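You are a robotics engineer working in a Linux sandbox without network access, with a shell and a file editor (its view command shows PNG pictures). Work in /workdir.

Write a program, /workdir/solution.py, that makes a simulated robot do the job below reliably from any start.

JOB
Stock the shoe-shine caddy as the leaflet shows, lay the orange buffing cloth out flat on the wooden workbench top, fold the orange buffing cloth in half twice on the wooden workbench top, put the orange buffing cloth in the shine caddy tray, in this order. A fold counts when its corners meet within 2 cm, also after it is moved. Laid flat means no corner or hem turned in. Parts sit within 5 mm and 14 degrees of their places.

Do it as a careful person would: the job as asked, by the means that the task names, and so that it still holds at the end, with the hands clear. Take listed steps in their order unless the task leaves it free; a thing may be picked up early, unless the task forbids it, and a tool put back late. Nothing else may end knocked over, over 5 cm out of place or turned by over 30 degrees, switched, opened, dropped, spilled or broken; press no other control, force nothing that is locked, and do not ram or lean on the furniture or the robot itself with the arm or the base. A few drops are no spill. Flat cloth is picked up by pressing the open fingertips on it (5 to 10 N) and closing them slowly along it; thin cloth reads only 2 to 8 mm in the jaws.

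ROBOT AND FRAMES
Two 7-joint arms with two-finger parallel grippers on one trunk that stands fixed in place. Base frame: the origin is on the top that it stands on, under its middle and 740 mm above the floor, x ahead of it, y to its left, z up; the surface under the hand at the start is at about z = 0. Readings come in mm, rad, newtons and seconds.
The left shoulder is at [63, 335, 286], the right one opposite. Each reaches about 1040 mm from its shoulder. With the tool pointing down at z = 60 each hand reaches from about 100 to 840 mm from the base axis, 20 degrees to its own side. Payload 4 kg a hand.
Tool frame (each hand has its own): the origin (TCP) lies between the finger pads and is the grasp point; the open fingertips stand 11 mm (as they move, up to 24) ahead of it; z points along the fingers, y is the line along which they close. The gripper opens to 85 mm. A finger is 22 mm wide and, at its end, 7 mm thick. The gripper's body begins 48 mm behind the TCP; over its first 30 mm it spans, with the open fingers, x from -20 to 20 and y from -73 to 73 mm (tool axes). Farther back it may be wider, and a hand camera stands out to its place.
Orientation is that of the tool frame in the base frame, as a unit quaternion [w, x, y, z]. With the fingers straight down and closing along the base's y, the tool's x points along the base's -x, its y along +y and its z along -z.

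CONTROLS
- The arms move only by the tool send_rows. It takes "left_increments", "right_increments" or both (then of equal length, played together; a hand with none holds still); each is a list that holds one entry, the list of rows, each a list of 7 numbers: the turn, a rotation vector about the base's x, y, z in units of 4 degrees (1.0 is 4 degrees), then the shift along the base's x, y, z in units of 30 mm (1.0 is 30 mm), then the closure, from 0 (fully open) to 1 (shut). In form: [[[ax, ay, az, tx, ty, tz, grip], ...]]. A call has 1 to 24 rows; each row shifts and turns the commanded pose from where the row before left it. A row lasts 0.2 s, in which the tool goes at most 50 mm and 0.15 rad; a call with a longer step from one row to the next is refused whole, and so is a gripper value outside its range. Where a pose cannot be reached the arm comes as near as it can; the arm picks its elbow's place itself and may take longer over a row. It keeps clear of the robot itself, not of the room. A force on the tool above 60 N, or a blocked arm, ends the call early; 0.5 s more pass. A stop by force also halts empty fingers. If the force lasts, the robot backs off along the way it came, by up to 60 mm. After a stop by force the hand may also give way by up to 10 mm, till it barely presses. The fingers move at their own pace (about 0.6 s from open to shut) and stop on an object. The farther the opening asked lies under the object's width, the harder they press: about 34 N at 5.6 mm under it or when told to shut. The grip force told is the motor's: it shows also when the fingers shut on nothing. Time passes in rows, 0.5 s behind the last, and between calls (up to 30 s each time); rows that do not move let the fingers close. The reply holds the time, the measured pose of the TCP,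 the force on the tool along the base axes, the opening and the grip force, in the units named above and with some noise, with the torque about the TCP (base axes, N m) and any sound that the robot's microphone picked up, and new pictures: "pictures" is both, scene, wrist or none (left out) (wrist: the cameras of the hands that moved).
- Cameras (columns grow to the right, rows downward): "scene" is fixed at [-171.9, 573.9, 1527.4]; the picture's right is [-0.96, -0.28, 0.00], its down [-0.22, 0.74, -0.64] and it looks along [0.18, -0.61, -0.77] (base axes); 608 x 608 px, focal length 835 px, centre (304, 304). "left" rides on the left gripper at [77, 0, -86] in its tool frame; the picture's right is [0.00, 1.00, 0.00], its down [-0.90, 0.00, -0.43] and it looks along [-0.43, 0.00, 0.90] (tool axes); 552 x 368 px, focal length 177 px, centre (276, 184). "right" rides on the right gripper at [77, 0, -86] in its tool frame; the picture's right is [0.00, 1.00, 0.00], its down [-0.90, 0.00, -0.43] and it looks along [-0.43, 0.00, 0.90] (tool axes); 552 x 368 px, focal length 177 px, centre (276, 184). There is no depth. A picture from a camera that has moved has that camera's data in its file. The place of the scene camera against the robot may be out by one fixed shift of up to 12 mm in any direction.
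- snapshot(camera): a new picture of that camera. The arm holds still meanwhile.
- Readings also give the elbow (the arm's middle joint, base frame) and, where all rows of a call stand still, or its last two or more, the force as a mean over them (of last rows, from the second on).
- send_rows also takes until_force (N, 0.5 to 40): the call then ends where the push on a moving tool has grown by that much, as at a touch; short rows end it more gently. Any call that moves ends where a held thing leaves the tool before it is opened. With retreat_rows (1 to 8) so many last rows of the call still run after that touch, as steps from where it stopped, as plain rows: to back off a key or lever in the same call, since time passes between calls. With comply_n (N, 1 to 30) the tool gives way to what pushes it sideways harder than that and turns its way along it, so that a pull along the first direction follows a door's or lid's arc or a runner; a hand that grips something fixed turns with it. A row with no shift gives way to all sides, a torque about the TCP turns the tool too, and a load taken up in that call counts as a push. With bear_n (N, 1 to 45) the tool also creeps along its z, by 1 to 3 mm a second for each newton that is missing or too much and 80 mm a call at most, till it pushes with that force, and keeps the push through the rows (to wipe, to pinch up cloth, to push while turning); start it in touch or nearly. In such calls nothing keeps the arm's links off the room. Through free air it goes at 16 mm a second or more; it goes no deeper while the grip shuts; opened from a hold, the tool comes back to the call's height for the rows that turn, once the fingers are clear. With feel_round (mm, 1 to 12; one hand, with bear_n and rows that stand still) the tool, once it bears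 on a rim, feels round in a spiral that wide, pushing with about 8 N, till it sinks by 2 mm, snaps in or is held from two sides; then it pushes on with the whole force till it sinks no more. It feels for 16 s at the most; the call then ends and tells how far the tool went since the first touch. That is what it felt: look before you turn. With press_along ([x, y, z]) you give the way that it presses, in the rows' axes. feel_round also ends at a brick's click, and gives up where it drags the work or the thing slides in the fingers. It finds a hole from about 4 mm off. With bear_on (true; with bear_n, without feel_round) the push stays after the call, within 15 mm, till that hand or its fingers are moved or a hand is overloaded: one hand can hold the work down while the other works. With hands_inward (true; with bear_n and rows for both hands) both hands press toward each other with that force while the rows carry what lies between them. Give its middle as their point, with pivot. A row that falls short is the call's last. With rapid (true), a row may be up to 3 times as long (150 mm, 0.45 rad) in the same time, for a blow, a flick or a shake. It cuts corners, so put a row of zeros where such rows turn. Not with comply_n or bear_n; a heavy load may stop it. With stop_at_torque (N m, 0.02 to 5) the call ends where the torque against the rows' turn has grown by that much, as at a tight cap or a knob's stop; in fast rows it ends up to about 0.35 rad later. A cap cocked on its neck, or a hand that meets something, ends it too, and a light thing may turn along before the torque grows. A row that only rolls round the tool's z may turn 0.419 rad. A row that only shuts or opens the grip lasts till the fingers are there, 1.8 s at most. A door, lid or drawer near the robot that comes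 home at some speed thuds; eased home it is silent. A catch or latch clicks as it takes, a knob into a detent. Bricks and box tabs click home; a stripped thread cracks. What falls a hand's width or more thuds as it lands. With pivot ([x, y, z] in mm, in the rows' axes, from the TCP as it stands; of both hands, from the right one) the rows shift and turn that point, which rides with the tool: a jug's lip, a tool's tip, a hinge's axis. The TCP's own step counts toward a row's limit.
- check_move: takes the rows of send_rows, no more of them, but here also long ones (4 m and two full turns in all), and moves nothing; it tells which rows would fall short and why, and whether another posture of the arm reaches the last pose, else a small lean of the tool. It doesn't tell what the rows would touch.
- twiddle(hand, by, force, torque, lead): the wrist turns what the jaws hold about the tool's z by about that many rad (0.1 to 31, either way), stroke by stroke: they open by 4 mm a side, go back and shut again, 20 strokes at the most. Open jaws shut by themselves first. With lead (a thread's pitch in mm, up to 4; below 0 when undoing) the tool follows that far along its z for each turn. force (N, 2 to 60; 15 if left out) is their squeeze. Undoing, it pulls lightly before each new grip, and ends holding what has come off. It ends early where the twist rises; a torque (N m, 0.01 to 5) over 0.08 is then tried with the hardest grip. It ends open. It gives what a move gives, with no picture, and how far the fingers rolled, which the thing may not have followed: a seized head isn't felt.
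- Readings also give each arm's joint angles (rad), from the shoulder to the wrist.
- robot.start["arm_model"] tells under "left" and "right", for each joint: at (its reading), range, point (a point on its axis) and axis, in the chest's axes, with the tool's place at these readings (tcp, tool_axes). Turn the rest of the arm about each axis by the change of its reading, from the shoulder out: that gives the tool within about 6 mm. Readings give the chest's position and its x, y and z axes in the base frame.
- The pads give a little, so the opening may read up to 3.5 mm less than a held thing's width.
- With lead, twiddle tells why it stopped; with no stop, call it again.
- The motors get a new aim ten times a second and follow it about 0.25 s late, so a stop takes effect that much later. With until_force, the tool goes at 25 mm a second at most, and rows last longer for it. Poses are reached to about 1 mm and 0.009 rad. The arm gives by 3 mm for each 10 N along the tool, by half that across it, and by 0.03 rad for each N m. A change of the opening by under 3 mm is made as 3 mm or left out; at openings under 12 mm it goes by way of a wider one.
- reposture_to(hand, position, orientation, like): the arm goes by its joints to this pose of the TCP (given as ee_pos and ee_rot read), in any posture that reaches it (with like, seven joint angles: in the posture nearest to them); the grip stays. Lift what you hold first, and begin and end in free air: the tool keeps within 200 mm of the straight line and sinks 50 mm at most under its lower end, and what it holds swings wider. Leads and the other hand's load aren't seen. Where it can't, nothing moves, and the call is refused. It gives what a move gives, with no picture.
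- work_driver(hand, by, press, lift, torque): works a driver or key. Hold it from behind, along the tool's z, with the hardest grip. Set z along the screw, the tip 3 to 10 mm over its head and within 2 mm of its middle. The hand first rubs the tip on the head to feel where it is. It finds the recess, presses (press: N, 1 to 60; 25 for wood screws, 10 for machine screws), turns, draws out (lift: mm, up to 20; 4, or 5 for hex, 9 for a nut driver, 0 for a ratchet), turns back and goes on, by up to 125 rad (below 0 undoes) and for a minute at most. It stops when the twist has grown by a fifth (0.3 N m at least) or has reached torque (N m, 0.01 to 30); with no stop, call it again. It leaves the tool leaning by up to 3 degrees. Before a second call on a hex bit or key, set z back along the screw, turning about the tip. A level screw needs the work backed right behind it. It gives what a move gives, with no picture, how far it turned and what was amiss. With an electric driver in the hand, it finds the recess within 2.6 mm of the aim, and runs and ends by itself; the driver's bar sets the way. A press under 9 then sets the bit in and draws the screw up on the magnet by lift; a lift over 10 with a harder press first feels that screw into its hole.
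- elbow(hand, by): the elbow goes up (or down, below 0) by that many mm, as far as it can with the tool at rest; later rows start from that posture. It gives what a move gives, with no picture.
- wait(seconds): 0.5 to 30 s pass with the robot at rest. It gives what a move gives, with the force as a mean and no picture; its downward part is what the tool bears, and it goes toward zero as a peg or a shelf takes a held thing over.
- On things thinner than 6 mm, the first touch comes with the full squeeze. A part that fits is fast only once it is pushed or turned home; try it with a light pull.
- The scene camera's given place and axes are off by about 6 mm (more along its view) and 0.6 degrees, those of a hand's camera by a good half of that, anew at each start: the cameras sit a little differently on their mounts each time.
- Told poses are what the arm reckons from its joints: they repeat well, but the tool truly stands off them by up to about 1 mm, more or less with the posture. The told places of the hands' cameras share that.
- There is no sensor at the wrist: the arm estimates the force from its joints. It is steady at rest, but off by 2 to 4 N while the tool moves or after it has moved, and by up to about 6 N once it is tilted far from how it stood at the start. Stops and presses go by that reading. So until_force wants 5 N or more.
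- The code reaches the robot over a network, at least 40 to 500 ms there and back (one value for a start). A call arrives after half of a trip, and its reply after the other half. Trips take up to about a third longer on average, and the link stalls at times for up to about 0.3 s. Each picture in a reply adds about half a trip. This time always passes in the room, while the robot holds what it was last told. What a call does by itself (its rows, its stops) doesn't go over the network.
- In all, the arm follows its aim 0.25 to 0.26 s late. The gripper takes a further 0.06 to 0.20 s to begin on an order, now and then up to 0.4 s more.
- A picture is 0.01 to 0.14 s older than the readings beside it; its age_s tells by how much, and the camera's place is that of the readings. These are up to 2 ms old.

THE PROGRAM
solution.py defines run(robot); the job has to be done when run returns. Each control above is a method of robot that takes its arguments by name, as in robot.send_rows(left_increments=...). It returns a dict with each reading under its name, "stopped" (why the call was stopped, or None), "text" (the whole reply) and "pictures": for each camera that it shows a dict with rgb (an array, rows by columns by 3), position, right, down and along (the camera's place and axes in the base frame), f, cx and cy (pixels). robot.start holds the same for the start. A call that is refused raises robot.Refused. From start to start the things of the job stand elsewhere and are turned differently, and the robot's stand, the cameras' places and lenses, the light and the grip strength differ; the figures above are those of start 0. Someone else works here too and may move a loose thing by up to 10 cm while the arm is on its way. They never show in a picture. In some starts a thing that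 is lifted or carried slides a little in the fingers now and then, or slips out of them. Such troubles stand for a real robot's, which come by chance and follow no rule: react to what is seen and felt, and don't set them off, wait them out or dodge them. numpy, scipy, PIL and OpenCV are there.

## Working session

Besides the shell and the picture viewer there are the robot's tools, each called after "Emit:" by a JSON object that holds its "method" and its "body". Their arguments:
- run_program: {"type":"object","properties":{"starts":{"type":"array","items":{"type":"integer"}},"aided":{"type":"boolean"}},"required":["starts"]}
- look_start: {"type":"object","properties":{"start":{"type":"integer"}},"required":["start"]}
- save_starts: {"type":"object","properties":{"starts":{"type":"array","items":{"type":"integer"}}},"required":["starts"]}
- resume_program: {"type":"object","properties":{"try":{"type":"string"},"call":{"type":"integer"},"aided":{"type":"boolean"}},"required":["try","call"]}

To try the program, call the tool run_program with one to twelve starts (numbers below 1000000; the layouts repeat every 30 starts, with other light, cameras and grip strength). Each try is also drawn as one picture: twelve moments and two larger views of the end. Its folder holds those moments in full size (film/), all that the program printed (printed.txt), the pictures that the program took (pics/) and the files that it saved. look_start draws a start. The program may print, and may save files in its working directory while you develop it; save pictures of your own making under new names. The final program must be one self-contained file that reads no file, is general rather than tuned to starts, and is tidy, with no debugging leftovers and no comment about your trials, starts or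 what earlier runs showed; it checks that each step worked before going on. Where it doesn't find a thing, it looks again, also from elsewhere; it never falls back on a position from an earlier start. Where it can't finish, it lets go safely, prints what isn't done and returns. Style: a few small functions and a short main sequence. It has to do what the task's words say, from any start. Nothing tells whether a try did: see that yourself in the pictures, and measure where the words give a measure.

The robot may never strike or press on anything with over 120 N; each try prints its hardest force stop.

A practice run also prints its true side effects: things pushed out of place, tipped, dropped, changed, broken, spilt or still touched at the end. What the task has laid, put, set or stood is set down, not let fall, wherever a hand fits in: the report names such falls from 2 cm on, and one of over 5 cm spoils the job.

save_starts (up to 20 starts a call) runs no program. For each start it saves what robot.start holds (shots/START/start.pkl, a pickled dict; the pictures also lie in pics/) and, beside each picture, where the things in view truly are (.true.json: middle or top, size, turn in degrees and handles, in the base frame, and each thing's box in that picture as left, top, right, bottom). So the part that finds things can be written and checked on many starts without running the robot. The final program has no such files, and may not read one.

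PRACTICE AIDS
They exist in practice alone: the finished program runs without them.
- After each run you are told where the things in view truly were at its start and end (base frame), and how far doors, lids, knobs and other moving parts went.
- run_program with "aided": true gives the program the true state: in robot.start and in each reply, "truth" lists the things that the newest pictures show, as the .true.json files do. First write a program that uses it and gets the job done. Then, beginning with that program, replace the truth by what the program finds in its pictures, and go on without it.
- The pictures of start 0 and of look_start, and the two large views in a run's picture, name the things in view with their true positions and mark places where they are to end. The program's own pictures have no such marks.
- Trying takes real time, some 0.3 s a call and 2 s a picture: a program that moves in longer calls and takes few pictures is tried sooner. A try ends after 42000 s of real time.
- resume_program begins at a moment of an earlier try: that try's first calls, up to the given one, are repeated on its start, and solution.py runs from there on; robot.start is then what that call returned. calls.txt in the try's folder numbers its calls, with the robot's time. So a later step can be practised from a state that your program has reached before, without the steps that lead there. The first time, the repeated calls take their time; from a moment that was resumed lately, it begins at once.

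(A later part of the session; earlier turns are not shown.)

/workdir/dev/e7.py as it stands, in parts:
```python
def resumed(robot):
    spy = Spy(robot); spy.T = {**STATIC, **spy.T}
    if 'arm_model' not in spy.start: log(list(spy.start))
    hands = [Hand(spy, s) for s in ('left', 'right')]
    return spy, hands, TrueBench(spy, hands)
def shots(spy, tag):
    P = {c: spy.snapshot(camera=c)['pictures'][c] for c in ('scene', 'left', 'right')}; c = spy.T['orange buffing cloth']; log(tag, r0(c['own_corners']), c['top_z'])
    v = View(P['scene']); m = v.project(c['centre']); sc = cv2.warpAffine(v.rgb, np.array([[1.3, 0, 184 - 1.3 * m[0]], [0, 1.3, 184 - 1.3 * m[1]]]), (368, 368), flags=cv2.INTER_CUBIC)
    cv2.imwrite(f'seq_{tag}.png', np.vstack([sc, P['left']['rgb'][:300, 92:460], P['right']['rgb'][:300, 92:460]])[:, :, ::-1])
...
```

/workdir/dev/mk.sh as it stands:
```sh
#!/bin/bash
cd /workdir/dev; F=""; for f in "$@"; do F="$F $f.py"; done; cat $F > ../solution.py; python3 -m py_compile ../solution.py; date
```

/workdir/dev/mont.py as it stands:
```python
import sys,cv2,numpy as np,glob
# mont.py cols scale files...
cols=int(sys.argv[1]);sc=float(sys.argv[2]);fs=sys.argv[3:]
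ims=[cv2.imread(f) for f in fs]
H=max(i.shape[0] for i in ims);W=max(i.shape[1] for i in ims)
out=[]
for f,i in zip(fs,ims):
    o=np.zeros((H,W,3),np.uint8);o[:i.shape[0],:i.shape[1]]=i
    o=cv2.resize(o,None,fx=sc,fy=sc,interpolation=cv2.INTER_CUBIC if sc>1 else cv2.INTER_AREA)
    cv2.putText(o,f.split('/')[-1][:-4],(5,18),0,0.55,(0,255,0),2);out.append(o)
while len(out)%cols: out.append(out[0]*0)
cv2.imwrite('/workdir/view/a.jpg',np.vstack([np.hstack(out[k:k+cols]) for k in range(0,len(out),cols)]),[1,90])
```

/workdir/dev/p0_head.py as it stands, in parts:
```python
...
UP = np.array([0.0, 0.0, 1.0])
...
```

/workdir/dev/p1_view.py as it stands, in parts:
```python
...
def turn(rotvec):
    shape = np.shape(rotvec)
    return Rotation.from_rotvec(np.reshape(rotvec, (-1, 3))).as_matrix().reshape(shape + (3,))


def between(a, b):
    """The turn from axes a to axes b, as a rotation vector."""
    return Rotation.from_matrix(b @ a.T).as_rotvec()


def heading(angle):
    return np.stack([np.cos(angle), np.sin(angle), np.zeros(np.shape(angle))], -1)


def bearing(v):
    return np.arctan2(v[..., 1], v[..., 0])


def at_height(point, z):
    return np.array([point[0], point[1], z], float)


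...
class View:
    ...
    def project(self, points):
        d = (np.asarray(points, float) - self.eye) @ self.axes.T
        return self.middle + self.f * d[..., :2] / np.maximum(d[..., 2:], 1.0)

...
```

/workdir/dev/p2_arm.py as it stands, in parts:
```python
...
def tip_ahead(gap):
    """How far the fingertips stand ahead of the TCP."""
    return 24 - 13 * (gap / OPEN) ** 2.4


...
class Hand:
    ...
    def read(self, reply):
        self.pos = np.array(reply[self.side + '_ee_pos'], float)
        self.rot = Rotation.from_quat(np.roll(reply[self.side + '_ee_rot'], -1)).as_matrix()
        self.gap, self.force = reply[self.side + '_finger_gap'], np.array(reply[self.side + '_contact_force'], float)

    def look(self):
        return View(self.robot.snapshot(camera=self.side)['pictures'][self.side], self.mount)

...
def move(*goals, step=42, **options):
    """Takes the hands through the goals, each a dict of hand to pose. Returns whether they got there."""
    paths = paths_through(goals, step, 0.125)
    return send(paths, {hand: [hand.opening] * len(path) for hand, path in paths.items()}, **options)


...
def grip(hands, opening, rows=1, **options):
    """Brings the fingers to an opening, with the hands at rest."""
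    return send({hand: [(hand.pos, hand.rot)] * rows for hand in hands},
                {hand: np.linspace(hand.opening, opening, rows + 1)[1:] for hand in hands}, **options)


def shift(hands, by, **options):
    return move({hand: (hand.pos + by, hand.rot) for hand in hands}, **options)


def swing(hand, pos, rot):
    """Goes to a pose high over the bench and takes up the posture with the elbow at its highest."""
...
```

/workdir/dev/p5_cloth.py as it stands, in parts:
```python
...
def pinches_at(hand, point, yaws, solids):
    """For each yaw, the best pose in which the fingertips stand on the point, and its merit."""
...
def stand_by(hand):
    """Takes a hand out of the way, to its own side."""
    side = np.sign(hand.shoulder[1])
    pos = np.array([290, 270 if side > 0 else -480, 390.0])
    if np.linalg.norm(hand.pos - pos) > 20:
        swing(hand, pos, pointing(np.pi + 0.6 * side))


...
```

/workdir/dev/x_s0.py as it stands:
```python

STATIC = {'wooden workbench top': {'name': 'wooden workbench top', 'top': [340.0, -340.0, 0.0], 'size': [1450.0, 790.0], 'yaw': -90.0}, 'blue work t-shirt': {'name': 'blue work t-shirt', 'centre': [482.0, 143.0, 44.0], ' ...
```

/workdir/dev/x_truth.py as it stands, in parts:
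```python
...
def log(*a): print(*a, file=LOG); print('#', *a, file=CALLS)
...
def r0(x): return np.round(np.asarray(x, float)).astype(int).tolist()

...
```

View /workdir/view/a.jpg

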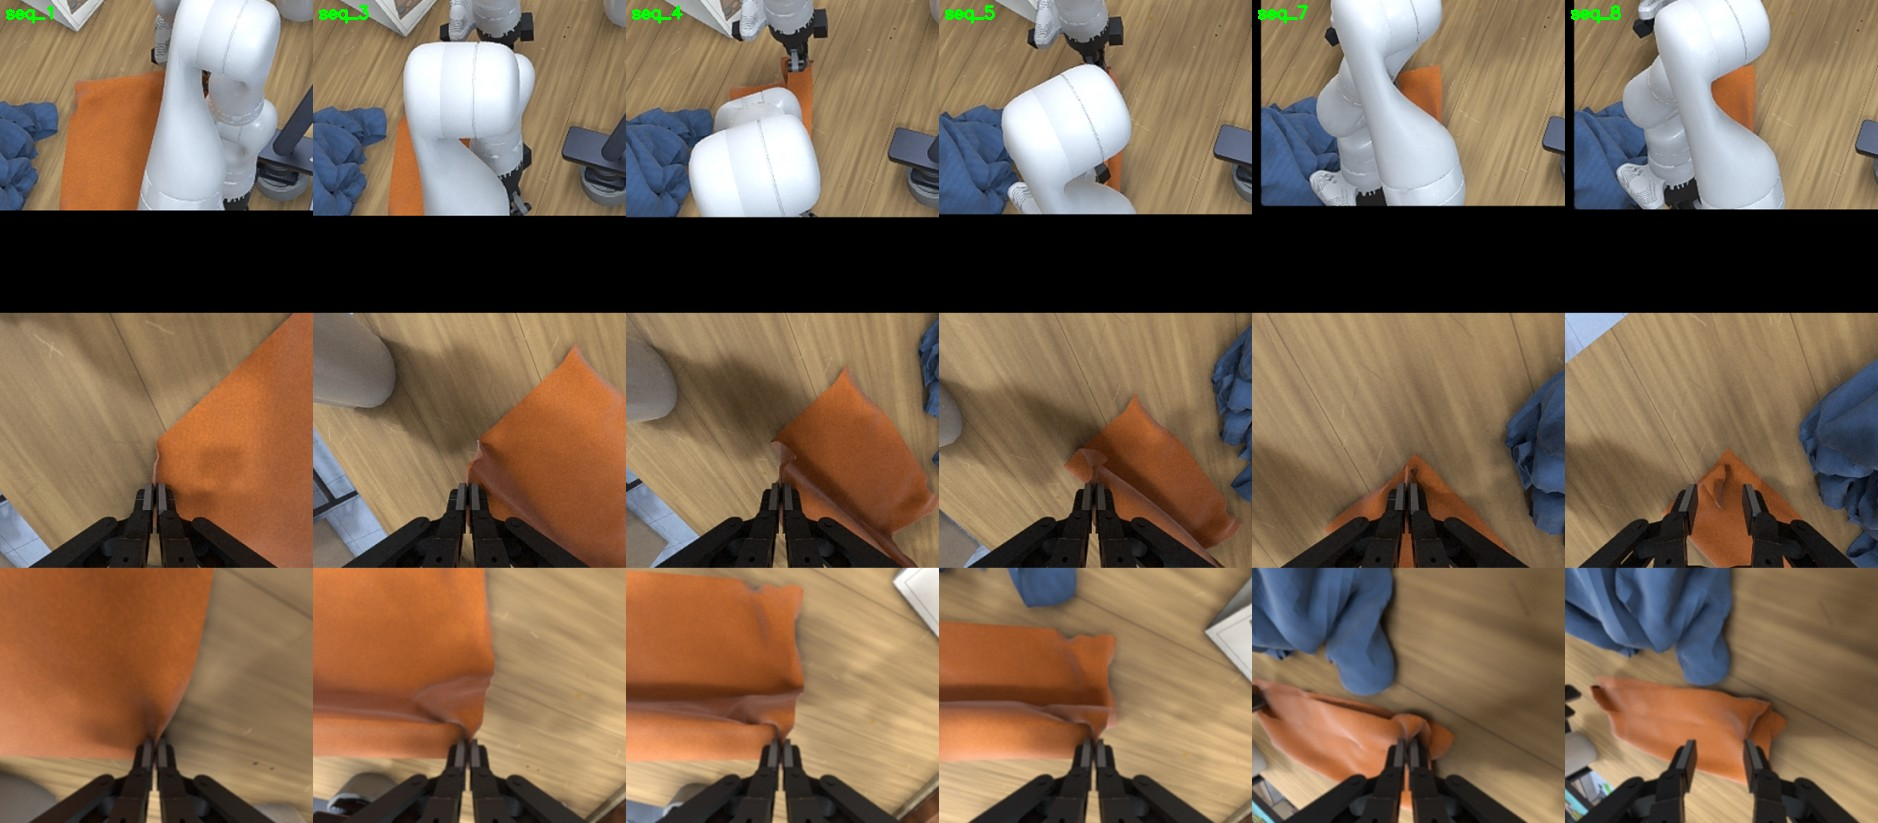

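```bash
cd /workdir
python3 - <<'E'
s=open('/workdir/dev/e7.py').read()
open('/workdir/dev/x_res.py','w').write(s[:s.index('def shots')]+'''def corners(spy, hand):
    V = hand.look(); return np.array(spy.T['orange buffing cloth']['own_corners'], float), V
def crop(V, p, k=2.5, n=220):
    m = V.project(p); return cv2.warpAffine(V.rgb, np.array([[k, 0, n / 2 - k * m[0]], [0, k, n / 2 - k * m[1]]]), (n, n), flags=cv2.INTER_CUBIC)[:, :, ::-1]
''')
E
cat > dev/e8.py <<'E'

def run(robot):
    spy, hands, bench = resumed(robot); l, r = hands
    K, V = corners(spy, l); stand_by(l); cols = []
    for n, (g, inset, off) in enumerate([(24, 16, 90), (30, 13, 90), (18, 11, 90), (42, 8, 90), (30, 6, 90), (24, 18, 0), (36, 16, 0), (24, 18, 45), (16, 16, 90)]):
        b = bearing(K.mean(0) - K[0]); p = at_height(K[0], 2) + inset * heading(b)
        pos, rot, merit = pinches_at(r, p, np.array([b + np.radians(off), b + np.radians(off) + np.pi]), bench.solids)
        k = 0 if n else merit.argmax(); k = int(np.argmin([np.linalg.norm(between(r.rot, q)) for q in rot])) if n else k; rot = rot[k]; pos = p - rot[:, 2] * tip_ahead(g)
        if n == 0: swing(r, pos + UP * 300, rot)
        r.opening = g; move({r: (pos + UP * 40, rot)}); move({r: (pos + UP * 4, rot)}, step=15)
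        grip([r], g, rows=3, bear_n=7); grip([r], 0, rows=5, bear_n=7); g1 = r.gap; z1 = r.pos[2]
        shift([r], UP * 45 + 15 * heading(b), step=15); K1, V1 = corners(spy, r); tip = r.pos + 24 * r.rot[:, 2]; g2 = r.gap
        move({r: (pos + UP * 6, rot)}, step=15); grip([r], g + 6, rows=3); shift([r], UP * 40, step=14); K2, V2 = corners(spy, r)
        M = turn(-UP * b); log(n, (g, inset, off), 'z', round(z1, 1), 'gap', g1, g2, 'corner-tip', r0(M @ (K1[0] - tip)), 'after', r0(M @ (K2[0] - K[0])), 'body moved', r0(M @ (K2[2] - K[2])))
        cols.append(np.vstack([crop(V1, tip, 2), crop(V2, p)])); K = K2
    cv2.imwrite('seq.png', np.hstack(cols))
E
dev/mk.sh p0_head p1_view p2_arm p5_cloth x_truth x_s0 x_res e8
```

```text
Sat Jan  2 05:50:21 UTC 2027
```

Emit:
{"method": "resume_program", "body": {"try": "012_start0", "call": 75, "aided": true}}

```text
start 0: the program ran to its end; ended at 352 s after 93 calls; force stops 0; side effects: buffing cloth is still touched; picture: runs/014_start0/film.png
truly, at the start (base frame, mm): black polish tin middle [50.0, -776.0, 21.0], turned -118.0 degrees; tan polish tin middle [200.0, -712.0, 24.0], turned -90.0 degrees; leather cream bottle middle [117.0, -712.0, 48.0], turned -90.0 degrees; polish dauber middle [282.0, -753.0, 55.0], turned -126.0 degrees; orange buffing cloth middle [165.0, -146.0, 23.0], its own corners [[127.0, -121.0, 1.0], [72.0, -190.0, 13.0], [191.0, -102.0, 31.0], [194.0, -26.0, 1.0]], 22% lying open; wooden workbench top top [340.0, -340.0, 0.0], turned -90.0 degrees; shine caddy tray top [181.0, -535.0, 18.0], turned -90.0 degrees; shining board middle [145.0, -590.0, 6.0], turned -90.0 degrees; blue work t-shirt middle [482.0, 143.0, 44.0], its own corners (two of the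 hem, then the upper outer ends) [[388.0, 135.0, 4.0], [492.0, 161.0, 2.0], [401.0, 14.0, 12.0], [413.0, 202.0, 1.0]], the middle of its top edge [592.0, 111.0, 4.0], 12% lying open; wooden shine caddy middle [145.0, -535.0, 28.0], turned -90.0 degrees; caddy leaflet middle [479.0, -377.0, 133.0], turned -105.0 degrees
truly, at the end (base frame, mm): black polish tin middle [50.0, -776.0, 21.0], turned -118.0 degrees; tan polish tin middle [200.0, -712.0, 24.0], turned -90.0 degrees; leather cream bottle middle [117.0, -712.0, 48.0], turned -90.0 degrees; polish dauber middle [282.0, -753.0, 55.0], turned -126.0 degrees; orange buffing cloth middle [195.0, -38.0, 4.0], its own corners [[98.0, -213.0, 1.0], [347.0, -113.0, 1.0], [290.0, 153.0, 2.0], [22.0, 59.0, 1.0]], 88% lying open; wooden workbench top top [340.0, -340.0, 0.0], turned -90.0 degrees; shine caddy tray top [181.0, -535.0, 18.0], turned -90.0 degrees; wooden shine caddy middle [145.0, -535.0, 28.0], turned -90.0 degrees; caddy leaflet middle [479.0, -377.0, 133.0], turned -105.0 degrees; blue work t-shirt middle [482.0, 143.0, 44.0], its own corners (two of the hem, then the upper outer ends) [[388.0, 135.0, 4.0], [492.0, 161.0, 2.0], [401.0, 14.0, 12.0], [413.0, 202.0, 1.0]], the middle of its top edge [592.0, 111.0, 4.0], 12% lying open; shining board middle [145.0, -590.0, 6.0], turned -90.0 degrees
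```

```bash
cd /workdir; R=$(ls -d runs/* | tail -1); cat $R/log.txt; python3 dev/mont.py 1 0.9 $R/seq.png
```

```text
0 (24, 16, 90) z 27.3 gap 0.0 0.0 corner-tip [-37, -1, -51] after [-10, 2, 0] body moved [-3, 0, 1]
1 (30, 13, 90) z 26.2 gap 2.0 1.5 corner-tip [-1, -3, -5] after [-8, -2, 0] body moved [-13, -3, -2]
2 (18, 11, 90) z 26.1 gap 0.9 0.3 corner-tip [-10, -4, -13] after [-6, 1, 0] body moved [0, 0, 0]
3 (42, 8, 90) z 27.2 gap 0.0 0.0 corner-tip [-38, -3, -50] after [-33, -1, 0] body moved [-32, -1, 0]
  ! 279.4 right hand short: row 1 (row 1: joint 4 at its end (1 is at the shoulder); short by 4.0 mm and 0.052 rad)
  ! 280.5 right hand short: row 1 (row 1: joint 4 at its end (1 is at the shoulder); short by 9.0 mm and 0.105 rad)
  ! 286.6 right hand short: row 2 (row 2: joint 4 at its end (1 is at the shoulder); short by 14.0 mm and 0.087 rad)
4 (30, 6, 90) z 59.9 gap 0.0 0.0 corner-tip [-54, -5, -83] after [0, 0, 0] body moved [0, 0, 0]
5 (24, 18, 0) z 27.9 gap 2.0 2.0 corner-tip [-21, -6, -4] after [-6, -1, 1] body moved [-4, -2, -1]
6 (36, 16, 0) z 27.7 gap 2.7 2.7 corner-tip [-15, 0, -6] after [5, 11, -1] body moved [-5, -2, 0]
7 (24, 18, 45) z 27.4 gap 1.5 1.5 corner-tip [-15, 8, -4] after [-4, 5, 0] body moved [-12, -2, 0]
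  ! 338.5 right hand short: row 3 (row 3: joint 4 at its end (1 is at the shoulder); short by 2.0 mm and 0.105 rad)
  ! 339.6 right hand short: row 1 (row 1: joint 4 at its end (1 is at the shoulder); short by 8.0 mm and 0.105 rad)
  ! 342.7 right hand short: row 3 (row 3: joint 4 at its end (1 is at the shoulder); short by 0.0 mm and 0.0 rad)
  ! 348.3 right hand short: row 14 (row 14: joint 4 at its end (1 is at the shoulder); short by 3.0 mm and 0.122 rad)
8 (16, 16, 90) z 62.1 gap 7.1 0.0 corner-tip [-35, 4, -82] after [0, 0, 0] body moved [0, 0, 0]
```

View /workdir/view/a.jpg

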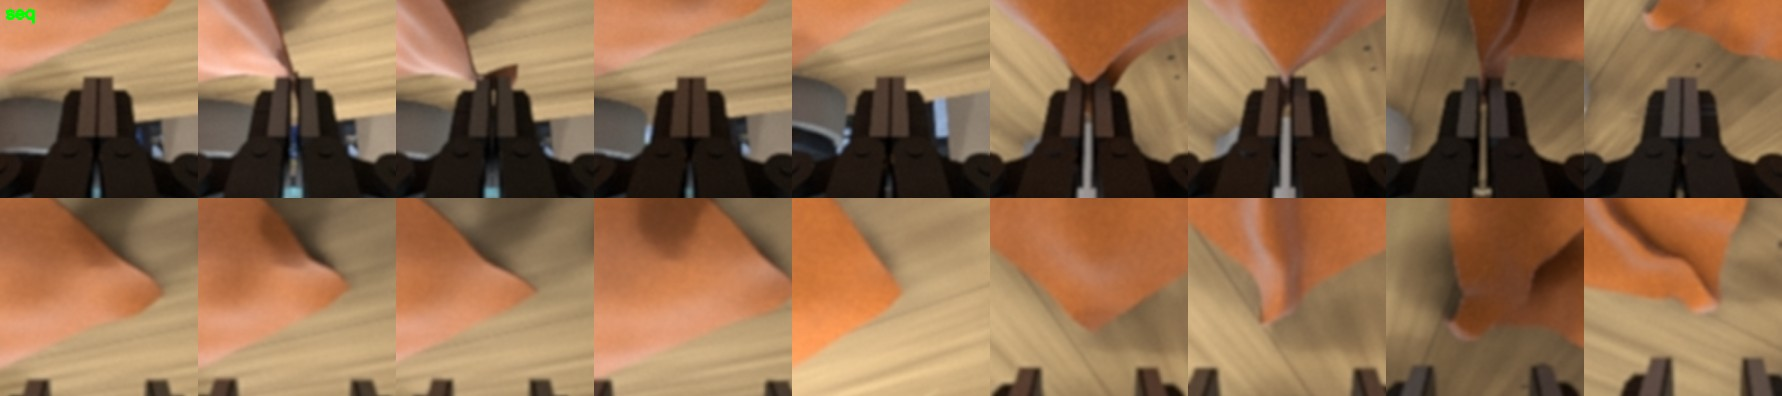

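```bash
cd /workdir; ls dev; wc -l dev/*.py; cat dev/mk.sh
```

```text
base.py
e1.py
e2.py
e3.py
e4.py
e5.py
e6.py
e7.py
e8.py
free.py
kin.py
last.sh
maps.py
mk.sh
mock.py
mont.py
montage.py
mounts.pkl
p0_head.py
p1_view.py
p2_arm.py
p5_cloth.py
rect.py
s1.py
t_cal.py
t_leaf.py
t_m.py
t_m2.py
t_mast.py
t_plan.py
t_plan2.py
t_post.py
t_prof.py
tops.py
x_flat.py
x_res.py
x_s0.py
x_truth.py
  118 dev/base.py
   19 dev/e1.py
   14 dev/e2.py
   15 dev/e3.py
    6 dev/e4.py
   15 dev/e5.py
   62 dev/e6.py
   19 dev/e7.py
   16 dev/e8.py
   29 dev/free.py
   26 dev/kin.py
   21 dev/maps.py
   38 dev/mock.py
   12 dev/mont.py
   19 dev/montage.py
   17 dev/p0_head.py
  164 dev/p1_view.py
  198 dev/p2_arm.py
  293 dev/p5_cloth.py
    9 dev/rect.py
   32 dev/s1.py
   33 dev/t_cal.py
   15 dev/t_leaf.py
    8 dev/t_m.py
   15 dev/t_m2.py
   15 dev/t_mast.py
   13 dev/t_plan.py
   16 dev/t_plan2.py
   11 dev/t_post.py
   25 dev/t_prof.py
   14 dev/tops.py
   56 dev/x_flat.py
   10 dev/x_res.py
    2 dev/x_s0.py
   65 dev/x_truth.py
 1440 total
#!/bin/bash
cd /workdir/dev; F=""; for f in "$@"; do F="$F $f.py"; done; cat $F > ../solution.py; python3 -m py_compile ../solution.py; date
```

```bash
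cd /workdir; cat dev/p0_head.py dev/p1_view.py dev/p2_arm.py
```

```text
"""Stocks the shoe-shine caddy, then lays the buffing cloth flat, folds it twice and puts it in the tray.

Lengths are in mm and angles in rad, in the robot's base frame unless a name says otherwise.
"""
from itertools import combinations, product

import cv2
import numpy as np
from scipy import ndimage
from scipy.spatial.transform import Rotation

UP = np.array([0.0, 0.0, 1.0])
EDGE_STRENGTH = 0.5
OPEN = 85.0
UPPER_ARM, FOREARM, HAND = 421.0, 314.0, 310.0


# ---------------------------------------------------------------- geometry and pictures

def unit(v):
    v = np.asarray(v, float)
    return v / np.maximum(np.linalg.norm(v, axis=-1, keepdims=True), 1e-9)


def dot(a, b):
    return (a * b).sum(-1)


def arccos(value):
    return np.arccos(np.clip(value, -1, 1))


def wrapped(angle):
    return (angle + np.pi) % (2 * np.pi) - np.pi


def times(lengths, vectors):
    return np.asarray(lengths, float)[..., None] * vectors


def turn(rotvec):
    shape = np.shape(rotvec)
    return Rotation.from_rotvec(np.reshape(rotvec, (-1, 3))).as_matrix().reshape(shape + (3,))


def between(a, b):
    """The turn from axes a to axes b, as a rotation vector."""
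    return Rotation.from_matrix(b @ a.T).as_rotvec()


def heading(angle):
    return np.stack([np.cos(angle), np.sin(angle), np.zeros(np.shape(angle))], -1)


def bearing(v):
    return np.arctan2(v[..., 1], v[..., 0])


def at_height(point, z):
    return np.array([point[0], point[1], z], float)


class Frame:
    """A place on the bench: an origin and a turn about the vertical."""

    def __init__(self, x, y, yaw):
        self.origin, self.yaw, self.axes = np.array([x, y, 0.0]), yaw, turn(UP * yaw)

    def world(self, local):
        return np.asarray(local, float) @ self.axes.T + self.origin

    def local(self, world):
        return (np.asarray(world, float) - self.origin) @ self.axes


class View:
    """A picture and its camera; mount is the camera's shift and turn against its told place."""

    def __init__(self, picture, mount=np.zeros(6)):
        told = np.array([picture['right'], picture['down'], picture['along']], float)
        self.picture, self.f = picture, picture['f']
        self.rgb = picture['rgb']
        self.middle = np.array([picture['cx'], picture['cy']]) - 0.5
        self.axes = turn(mount[3:]) @ told
        self.eye = picture['position'] + mount[:3] @ told

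    def project(self, points):
        d = (np.asarray(points, float) - self.eye) @ self.axes.T
        return self.middle + self.f * d[..., :2] / np.maximum(d[..., 2:], 1.0)

    def ray(self, pixel):
        d = (np.asarray(pixel, float) - self.middle) / self.f
        return unit(d @ self.axes[:2] + self.axes[2])

    def on_level(self, pixel, z):
        ray = self.ray(pixel)
        return self.eye + ray * (z - self.eye[2]) / np.minimum(ray[..., 2:], -1e-3)


def sample(image, pixels):
    """The image's values at the pixels (any array of column, row pairs); zero outside it."""
    flat = np.asarray(pixels, np.float32).reshape(-1, 2)
    padded = np.resize(flat, (len(flat) // 1024 + 1, 1024, 2))
    values = cv2.remap(image, padded, None, cv2.INTER_LINEAR)
    return values.reshape(-1, *image.shape[2:])[:len(flat)].reshape(pixels.shape[:-1] + image.shape[2:])


def line(a, b, count):
    """Points along a straight edge, each with its direction."""
    a, b = np.array(a, float), np.array(b, float)
    share = (np.arange(count)[:, None] + 0.5) / count
    return np.stack([a + share * (b - a), np.tile(unit(b - a), (count, 1))], 1)


def circle(centre, radius, count):
    """Points round a level circle, each with its direction."""
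    angle = np.arange(count) * 2 * np.pi / count
    out = np.stack([np.cos(angle), np.sin(angle), 0 * angle], 1)
    return np.stack([centre + radius * out, np.cross(UP, out)], 1)


def placed(edges, axes, origin):
    moved = edges @ axes.T
    moved[:, 0] += origin
    return moved


def nearest_edges(image, pixels, normals, reach):
    """How far along each normal the clearest edge lies, and how strong it is."""
    steps = np.arange(-reach - 1, reach + 1.01, 0.5)
    along = normals[:, ::-1] * [1, -1]
    lines = pixels[:, None] + steps[:, None] * normals[:, None]
    profile = sum(sample(image, lines + side * along[:, None]) for side in (-1, 0, 1)) / 3
    slope = np.linalg.norm(profile[:, 2:] - profile[:, :-2], axis=-1)
    peak = (slope[:, 1:-1] >= slope[:, :-2]) & (slope[:, 1:-1] >= slope[:, 2:])
    merit = slope[:, 1:-1] * peak * np.exp(-0.7 * (steps[2:-2] / reach) ** 2)
    rows, best = np.arange(len(pixels)), merit.argmax(1) + 1
    before, top, after = slope[rows, best - 1], slope[rows, best], slope[rows, best + 1]
    shift = np.clip(0.25 * (before - after) / np.minimum(before - 2 * top + after, -1e-6), -0.5, 0.5)
    return steps[best + 1] + shift, top * (merit.max(1) > 0)


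def fit_edges(outline, guess, spread, images, reaches):
    """Moves a model till its outline lies on the edges in the images.

    outline(x) gives, for each image, the pixels of the edge points and of their neighbours along
    the edge, and which of them can be seen. Returns x and the share of the outline that is borne out.
    """
    guess, spread = np.array(guess, float), np.array(spread, float)
    x = guess.copy()
    for reach in reaches:
        drawn = outline(x)
        normals = [unit(ends[:, 1] - ends[:, 0])[:, ::-1] * [1, -1] for ends, _ in drawn]
        found = [nearest_edges(image, ends[:, 0], normal, reach)
                 for image, (ends, _), normal in zip(images, drawn, normals)]
        offset, strength = np.concatenate(found, axis=1)
        seen, normals = np.concatenate([seen for _, seen in drawn]), np.concatenate(normals)

        def across(state):
            return (np.concatenate([ends[:, 0] for ends, _ in outline(state)]) * normals).sum(1)

        now = across(x)
        slopes = np.stack([(across(x + 0.01 * step) - now) / 0.01 for step in np.diag(spread)], 1)
        trust, step = seen * np.clip(strength / EDGE_STRENGTH, 0, 1) ** 2, np.zeros(len(x))
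        for _ in range(5):
            weight = trust / (1 + ((offset - slopes @ step) / (0.25 * reach)) ** 2)
            step = np.linalg.solve(slopes.T @ (slopes * weight[:, None]) + 4 * np.eye(len(x)),
                                   slopes.T @ (weight * offset) - 4 * (x - guess) / spread)
        x = x + step * spread
    agreed = trust * np.exp(-(offset - slopes @ step) ** 2)
    return x, agreed.sum() / max(seen.sum(), 1)


def drawn_in(view, edges):
    return view.project(np.stack([edges[:, 0], edges[:, 0] + edges[:, 1]], 1))


def edge_image(rgb):
    """A smoothed picture in which edges in the shade count nearly as much as those in the light."""
    return cv2.GaussianBlur(np.sqrt(rgb.astype(np.float32) + 10), (0, 0), 0.6)



# ---------------------------------------------------------------- arms

LEANS = np.r_[[0 * UP], 0.22 * heading(np.arange(6) * np.pi / 3), 0.46 * heading((np.arange(8) + 0.5) * np.pi / 4)]


class Unfinished(Exception):
    """A step of the job could not be done."""


def pointing(yaw, pitch=0.0):
    """Tool axes with the fingers down and the camera behind them as seen along yaw.

    A pitch above zero swings the fingers away from the camera's side.
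    """
    return turn(times(yaw, UP)) @ turn(times(pitch, [0, -1, 0])) @ np.diag([-1.0, 1.0, -1.0])


def tip_ahead(gap):
    """How far the fingertips stand ahead of the TCP."""
    return 24 - 13 * (gap / OPEN) ** 2.4


def hand_balls(gap):
    """Balls (x, y, z, radius in the tool frame) that fill the hand."""
    finger = [(x, 3.5, z, 3.7) for x in (-7.5, 7.5) for z in (-3.7, -15)]
    finger += [(0, 7, -33, 12), (0, 13, -50, 15), (0, 11, -73, 20)]
    fingers = [(x, side * (gap / 2 + y), tip_ahead(gap) + z, r) for x, y, z, r in finger for side in (-1, 1)]
    body = [(0, 0, -88, 40), (0, 0, -130, 43), (0, 0, -190, 48), (0, 0, -250, 48), (0, 0, -HAND, 56), (50, 0, -105, 18),
            (86, 0, -102, 26), (52, 26, -165, 27), (52, -26, -165, 27), (-48, 0, -118, 20)]
    return np.array(fingers + body, float)


class Hand:
    """One arm, with its latest readings. Methods that take a pose also take arrays of poses."""

    def __init__(self, robot, side):
        model = robot.start['arm_model'][side]
        self.robot, self.side, self.sense = robot, side, model['axis'][0][2]
        self.shoulder = robot.start['chest position'] + at_height(model['point'][0], 0)
        self.mount = np.zeros(6)
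        self.read(robot.start)
        self.opening = OPEN

    def read(self, reply):
        self.pos = np.array(reply[self.side + '_ee_pos'], float)
        self.rot = Rotation.from_quat(np.roll(reply[self.side + '_ee_rot'], -1)).as_matrix()
        self.gap, self.force = reply[self.side + '_finger_gap'], np.array(reply[self.side + '_contact_force'], float)

    def look(self):
        return View(self.robot.snapshot(camera=self.side)['pictures'][self.side], self.mount)

    def posture(self, pos, rot):
        """The elbow, the joint angles and the room left to the arm's limits, with the elbow at its highest."""
        out = pos - HAND * rot[..., 2] - self.shoulder
        span, azimuth = np.linalg.norm(out, axis=-1), bearing(out)
        shoulder = arccos(out[..., 2] / span) - arccos((UPPER_ARM ** 2 + span ** 2 - FOREARM ** 2) / (2 * UPPER_ARM * span))
        upper = times(np.sin(shoulder), heading(azimuth)) + times(np.cos(shoulder), UP)
        fore, across = unit(out - UPPER_ARM * upper), heading(azimuth + np.pi / 2)
        hinge = np.cross(fore, rot[..., 2])
        swivel = np.arctan2(dot(hinge, np.cross(across, fore)), dot(hinge, across))
        bend, twist = arccos(dot(fore, rot[..., 2])), np.arctan2(dot(hinge, rot[..., 0]), -dot(hinge, rot[..., 1]))
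        angles = np.min([2.04 - bend, bend - 0.15, 3.05 - abs(twist), 2.3 - abs(swivel)], axis=0)
        joints = [azimuth, shoulder, 0 * span, arccos(dot(upper, fore)), swivel, bend, twist]
        return self.shoulder + UPPER_ARM * upper, np.stack(joints, -1), np.min([span - 243, 730 - span, 150 * angles], axis=0)

    def balls(self, pos, rot, gap):
        """The centres and the radii of balls that fill the hand and the arm."""
        hand, elbow, wrist = hand_balls(gap), self.posture(pos, rot)[0], pos - HAND * rot[..., 2]
        arm = [wrist + k / 4 * (elbow - wrist) for k in (1, 2, 3, 4)] + [elbow + k / 5 * (self.shoulder - elbow) for k in (1, 2, 3)]
        centres = hand[:, :3] @ np.swapaxes(rot, -1, -2) + pos[..., None, :]
        return np.concatenate([centres, np.stack(arm, -2)], -2), np.r_[hand[:, 3], [56] * len(arm)]

    def room(self, pos, rot, gap, solids):
        """The least room that a pose leaves, to the arm's limits or to the solids."""
        return np.minimum(self.posture(pos, rot)[2], clearance(*self.balls(pos, rot, gap), solids))

    def eased(self, point, rot, solids, ahead=0.0, gap=OPEN):
        """The pose that puts the place so far ahead of the TCP on the point, leant to gain room; and that room."""
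        rots = turn(LEANS) @ rot[..., None, :, :]
        room = self.room(point[..., None, :] - ahead * rots[..., 2], rots, gap, solids)
        best = (np.minimum(room, 25) - 20 * np.linalg.norm(LEANS, axis=1)).argmax(-1)[..., None]
        rot = np.take_along_axis(rots, best[..., None, None], -3)[..., 0, :, :]
        return point - ahead * rot[..., 2], rot, np.take_along_axis(room, best, -1)[..., 0]

    def way(self, start, goal, shares):
        """Poses on the straight way; the turn about the vertical goes the way round that the wrist can follow."""
        ends = []
        for pos, rot in (start, goal):
            lean = unit(np.cross(-UP, rot[:, 2])) * arccos(-rot[2, 2])
            about = np.pi + self.posture(pos, rot)[1][[0, 6]].sum()
            ends.append(np.r_[pos, lean, about + wrapped(bearing(-turn(-lean) @ rot[:, 0]) - about)])
        states = ends[0] + np.outer(shares, ends[1] - ends[0])
        return list(zip(states[:, :3], turn(states[:, 3:6]) @ pointing(states[:, 6])))


def rows_for(paths, openings):
    return {hand.side + '_increments': [[
        [*np.degrees(between(a[1], b[1])) / 4, *(b[0] - a[0]) / 30, float(np.clip(1 - opening / OPEN, 0, 1))]
        for a, b, opening in zip([(hand.pos, hand.rot)] + path, path, openings[hand])]] for hand, path in paths.items()}


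def send(paths, openings, **options):
    """Plays one pose and one opening a row. Returns False if the hands did not get to the end."""
    hands = list(paths)
    for first in range(0, len(paths[hands[0]]), 24):
        part, opening = ({hand: rows[hand][first:first + 24] for hand in hands} for rows in (paths, openings))
        reply = hands[0].robot.send_rows(**rows_for(part, opening), **options)
        for hand in hands:
            hand.read(reply)
            hand.opening = opening[hand][-1]
        if reply['stopped'] or any(np.linalg.norm(hand.pos - part[hand][-1][0]) > 6
                                   or np.linalg.norm(between(hand.rot, part[hand][-1][1])) > 0.06 for hand in hands):
            return False
    return True


def paths_through(goals, step, angle):
    paths = {hand: [(hand.pos, hand.rot)] for hand in goals[0]}
    for goal in goals:
        rows = 1
        for hand, path in paths.items():
            fine = hand.way(path[-1], goal[hand], np.linspace(0, 1, 11))
            rows = max(rows, np.linalg.norm(fine[-1][0] - fine[0][0]) / step,
                       10 * max(np.linalg.norm(between(a[1], b[1])) for a, b in zip(fine, fine[1:])) / angle)
        for hand, path in paths.items():
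            path += hand.way(path[-1], goal[hand], np.linspace(0, 1, int(np.ceil(rows)) + 1)[1:])
    return {hand: path[1:] for hand, path in paths.items()}


def move(*goals, step=42, **options):
    """Takes the hands through the goals, each a dict of hand to pose. Returns whether they got there."""
    paths = paths_through(goals, step, 0.125)
    return send(paths, {hand: [hand.opening] * len(path) for hand, path in paths.items()}, **options)


def can_move(*goals):
    paths = paths_through(goals, 1000, 1.5)
    robot = next(iter(paths)).robot
    try:
        reply = robot.check_move(**rows_for(paths, {hand: [hand.opening] * len(path) for hand, path in paths.items()}))
    except robot.Refused:
        return False
    return 'would fall short' not in reply['text']


def grip(hands, opening, rows=1, **options):
    """Brings the fingers to an opening, with the hands at rest."""
    return send({hand: [(hand.pos, hand.rot)] * rows for hand in hands},
                {hand: np.linspace(hand.opening, opening, rows + 1)[1:] for hand in hands}, **options)


def shift(hands, by, **options):
    return move({hand: (hand.pos + by, hand.rot) for hand in hands}, **options)


def swing(hand, pos, rot):
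    """Goes to a pose high over the bench and takes up the posture with the elbow at its highest."""
    like = hand.posture(pos, rot)[1] * np.where(np.arange(7) % 2, 1, hand.sense)
    try:
        hand.read(hand.robot.reposture_to(hand=hand.side, position=pos.tolist(), like=like.tolist(),
                                          orientation=np.roll(Rotation.from_matrix(rot).as_quat(), 1).tolist()))
    except hand.robot.Refused:
        return move({hand: (pos, rot)})
    return np.linalg.norm(hand.pos - pos) < 6


class Solid:
    """A box, or a cylinder about its own z whose half sizes are (radius, 0, half its length)."""

    def __init__(self, centre, half, axes=np.eye(3)):
        self.centre, self.half, self.axes = np.array(centre, float), np.array(half, float), axes

    def distance(self, points):
        x, y, z = np.abs(np.tensordot(self.axes, points - self.centre, (0, -1)))
        x, y = (np.hypot(x, y), 0 * y - 1e3) if self.half[1] == 0 else (x, y)
        x, y, z = x - self.half[0], y - self.half[1], z - self.half[2]
        outside = np.sqrt(np.maximum(x, 0) ** 2 + np.maximum(y, 0) ** 2 + np.maximum(z, 0) ** 2)
        return outside + np.minimum(np.maximum(np.maximum(x, y), z), 0)


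def clearance(centres, radii, solids):
    return np.min([(solid.distance(centres) - radii).min(-1) for solid in solids], axis=0)


def apart(a, b):
    """The room between two arms, each given by its balls."""
    (centres_a, radii_a), (centres_b, radii_b) = ((centres[..., radii > 10, :], radii[radii > 10]) for centres, radii in (a, b))
    distance = np.linalg.norm(centres_a[..., None, :] - centres_b[..., None, :, :], axis=-1)
    return (distance - radii_a[:, None] - radii_b).min((-1, -2))


def robot_solids(hands):
    """The mast between the arms, and the arms' pedestals."""
    mast = [Solid([0, 0, 48], [50, 0, 48]), Solid([-18, 0, 106], [88, 30, 16]),
            Solid([-106, 0, 500], [20, 0, 410], turn([0, -0.265, 0]))]
    return mast + [Solid(at_height(hand.shoulder, 170), [48, 0, 170]) for hand in hands]
```

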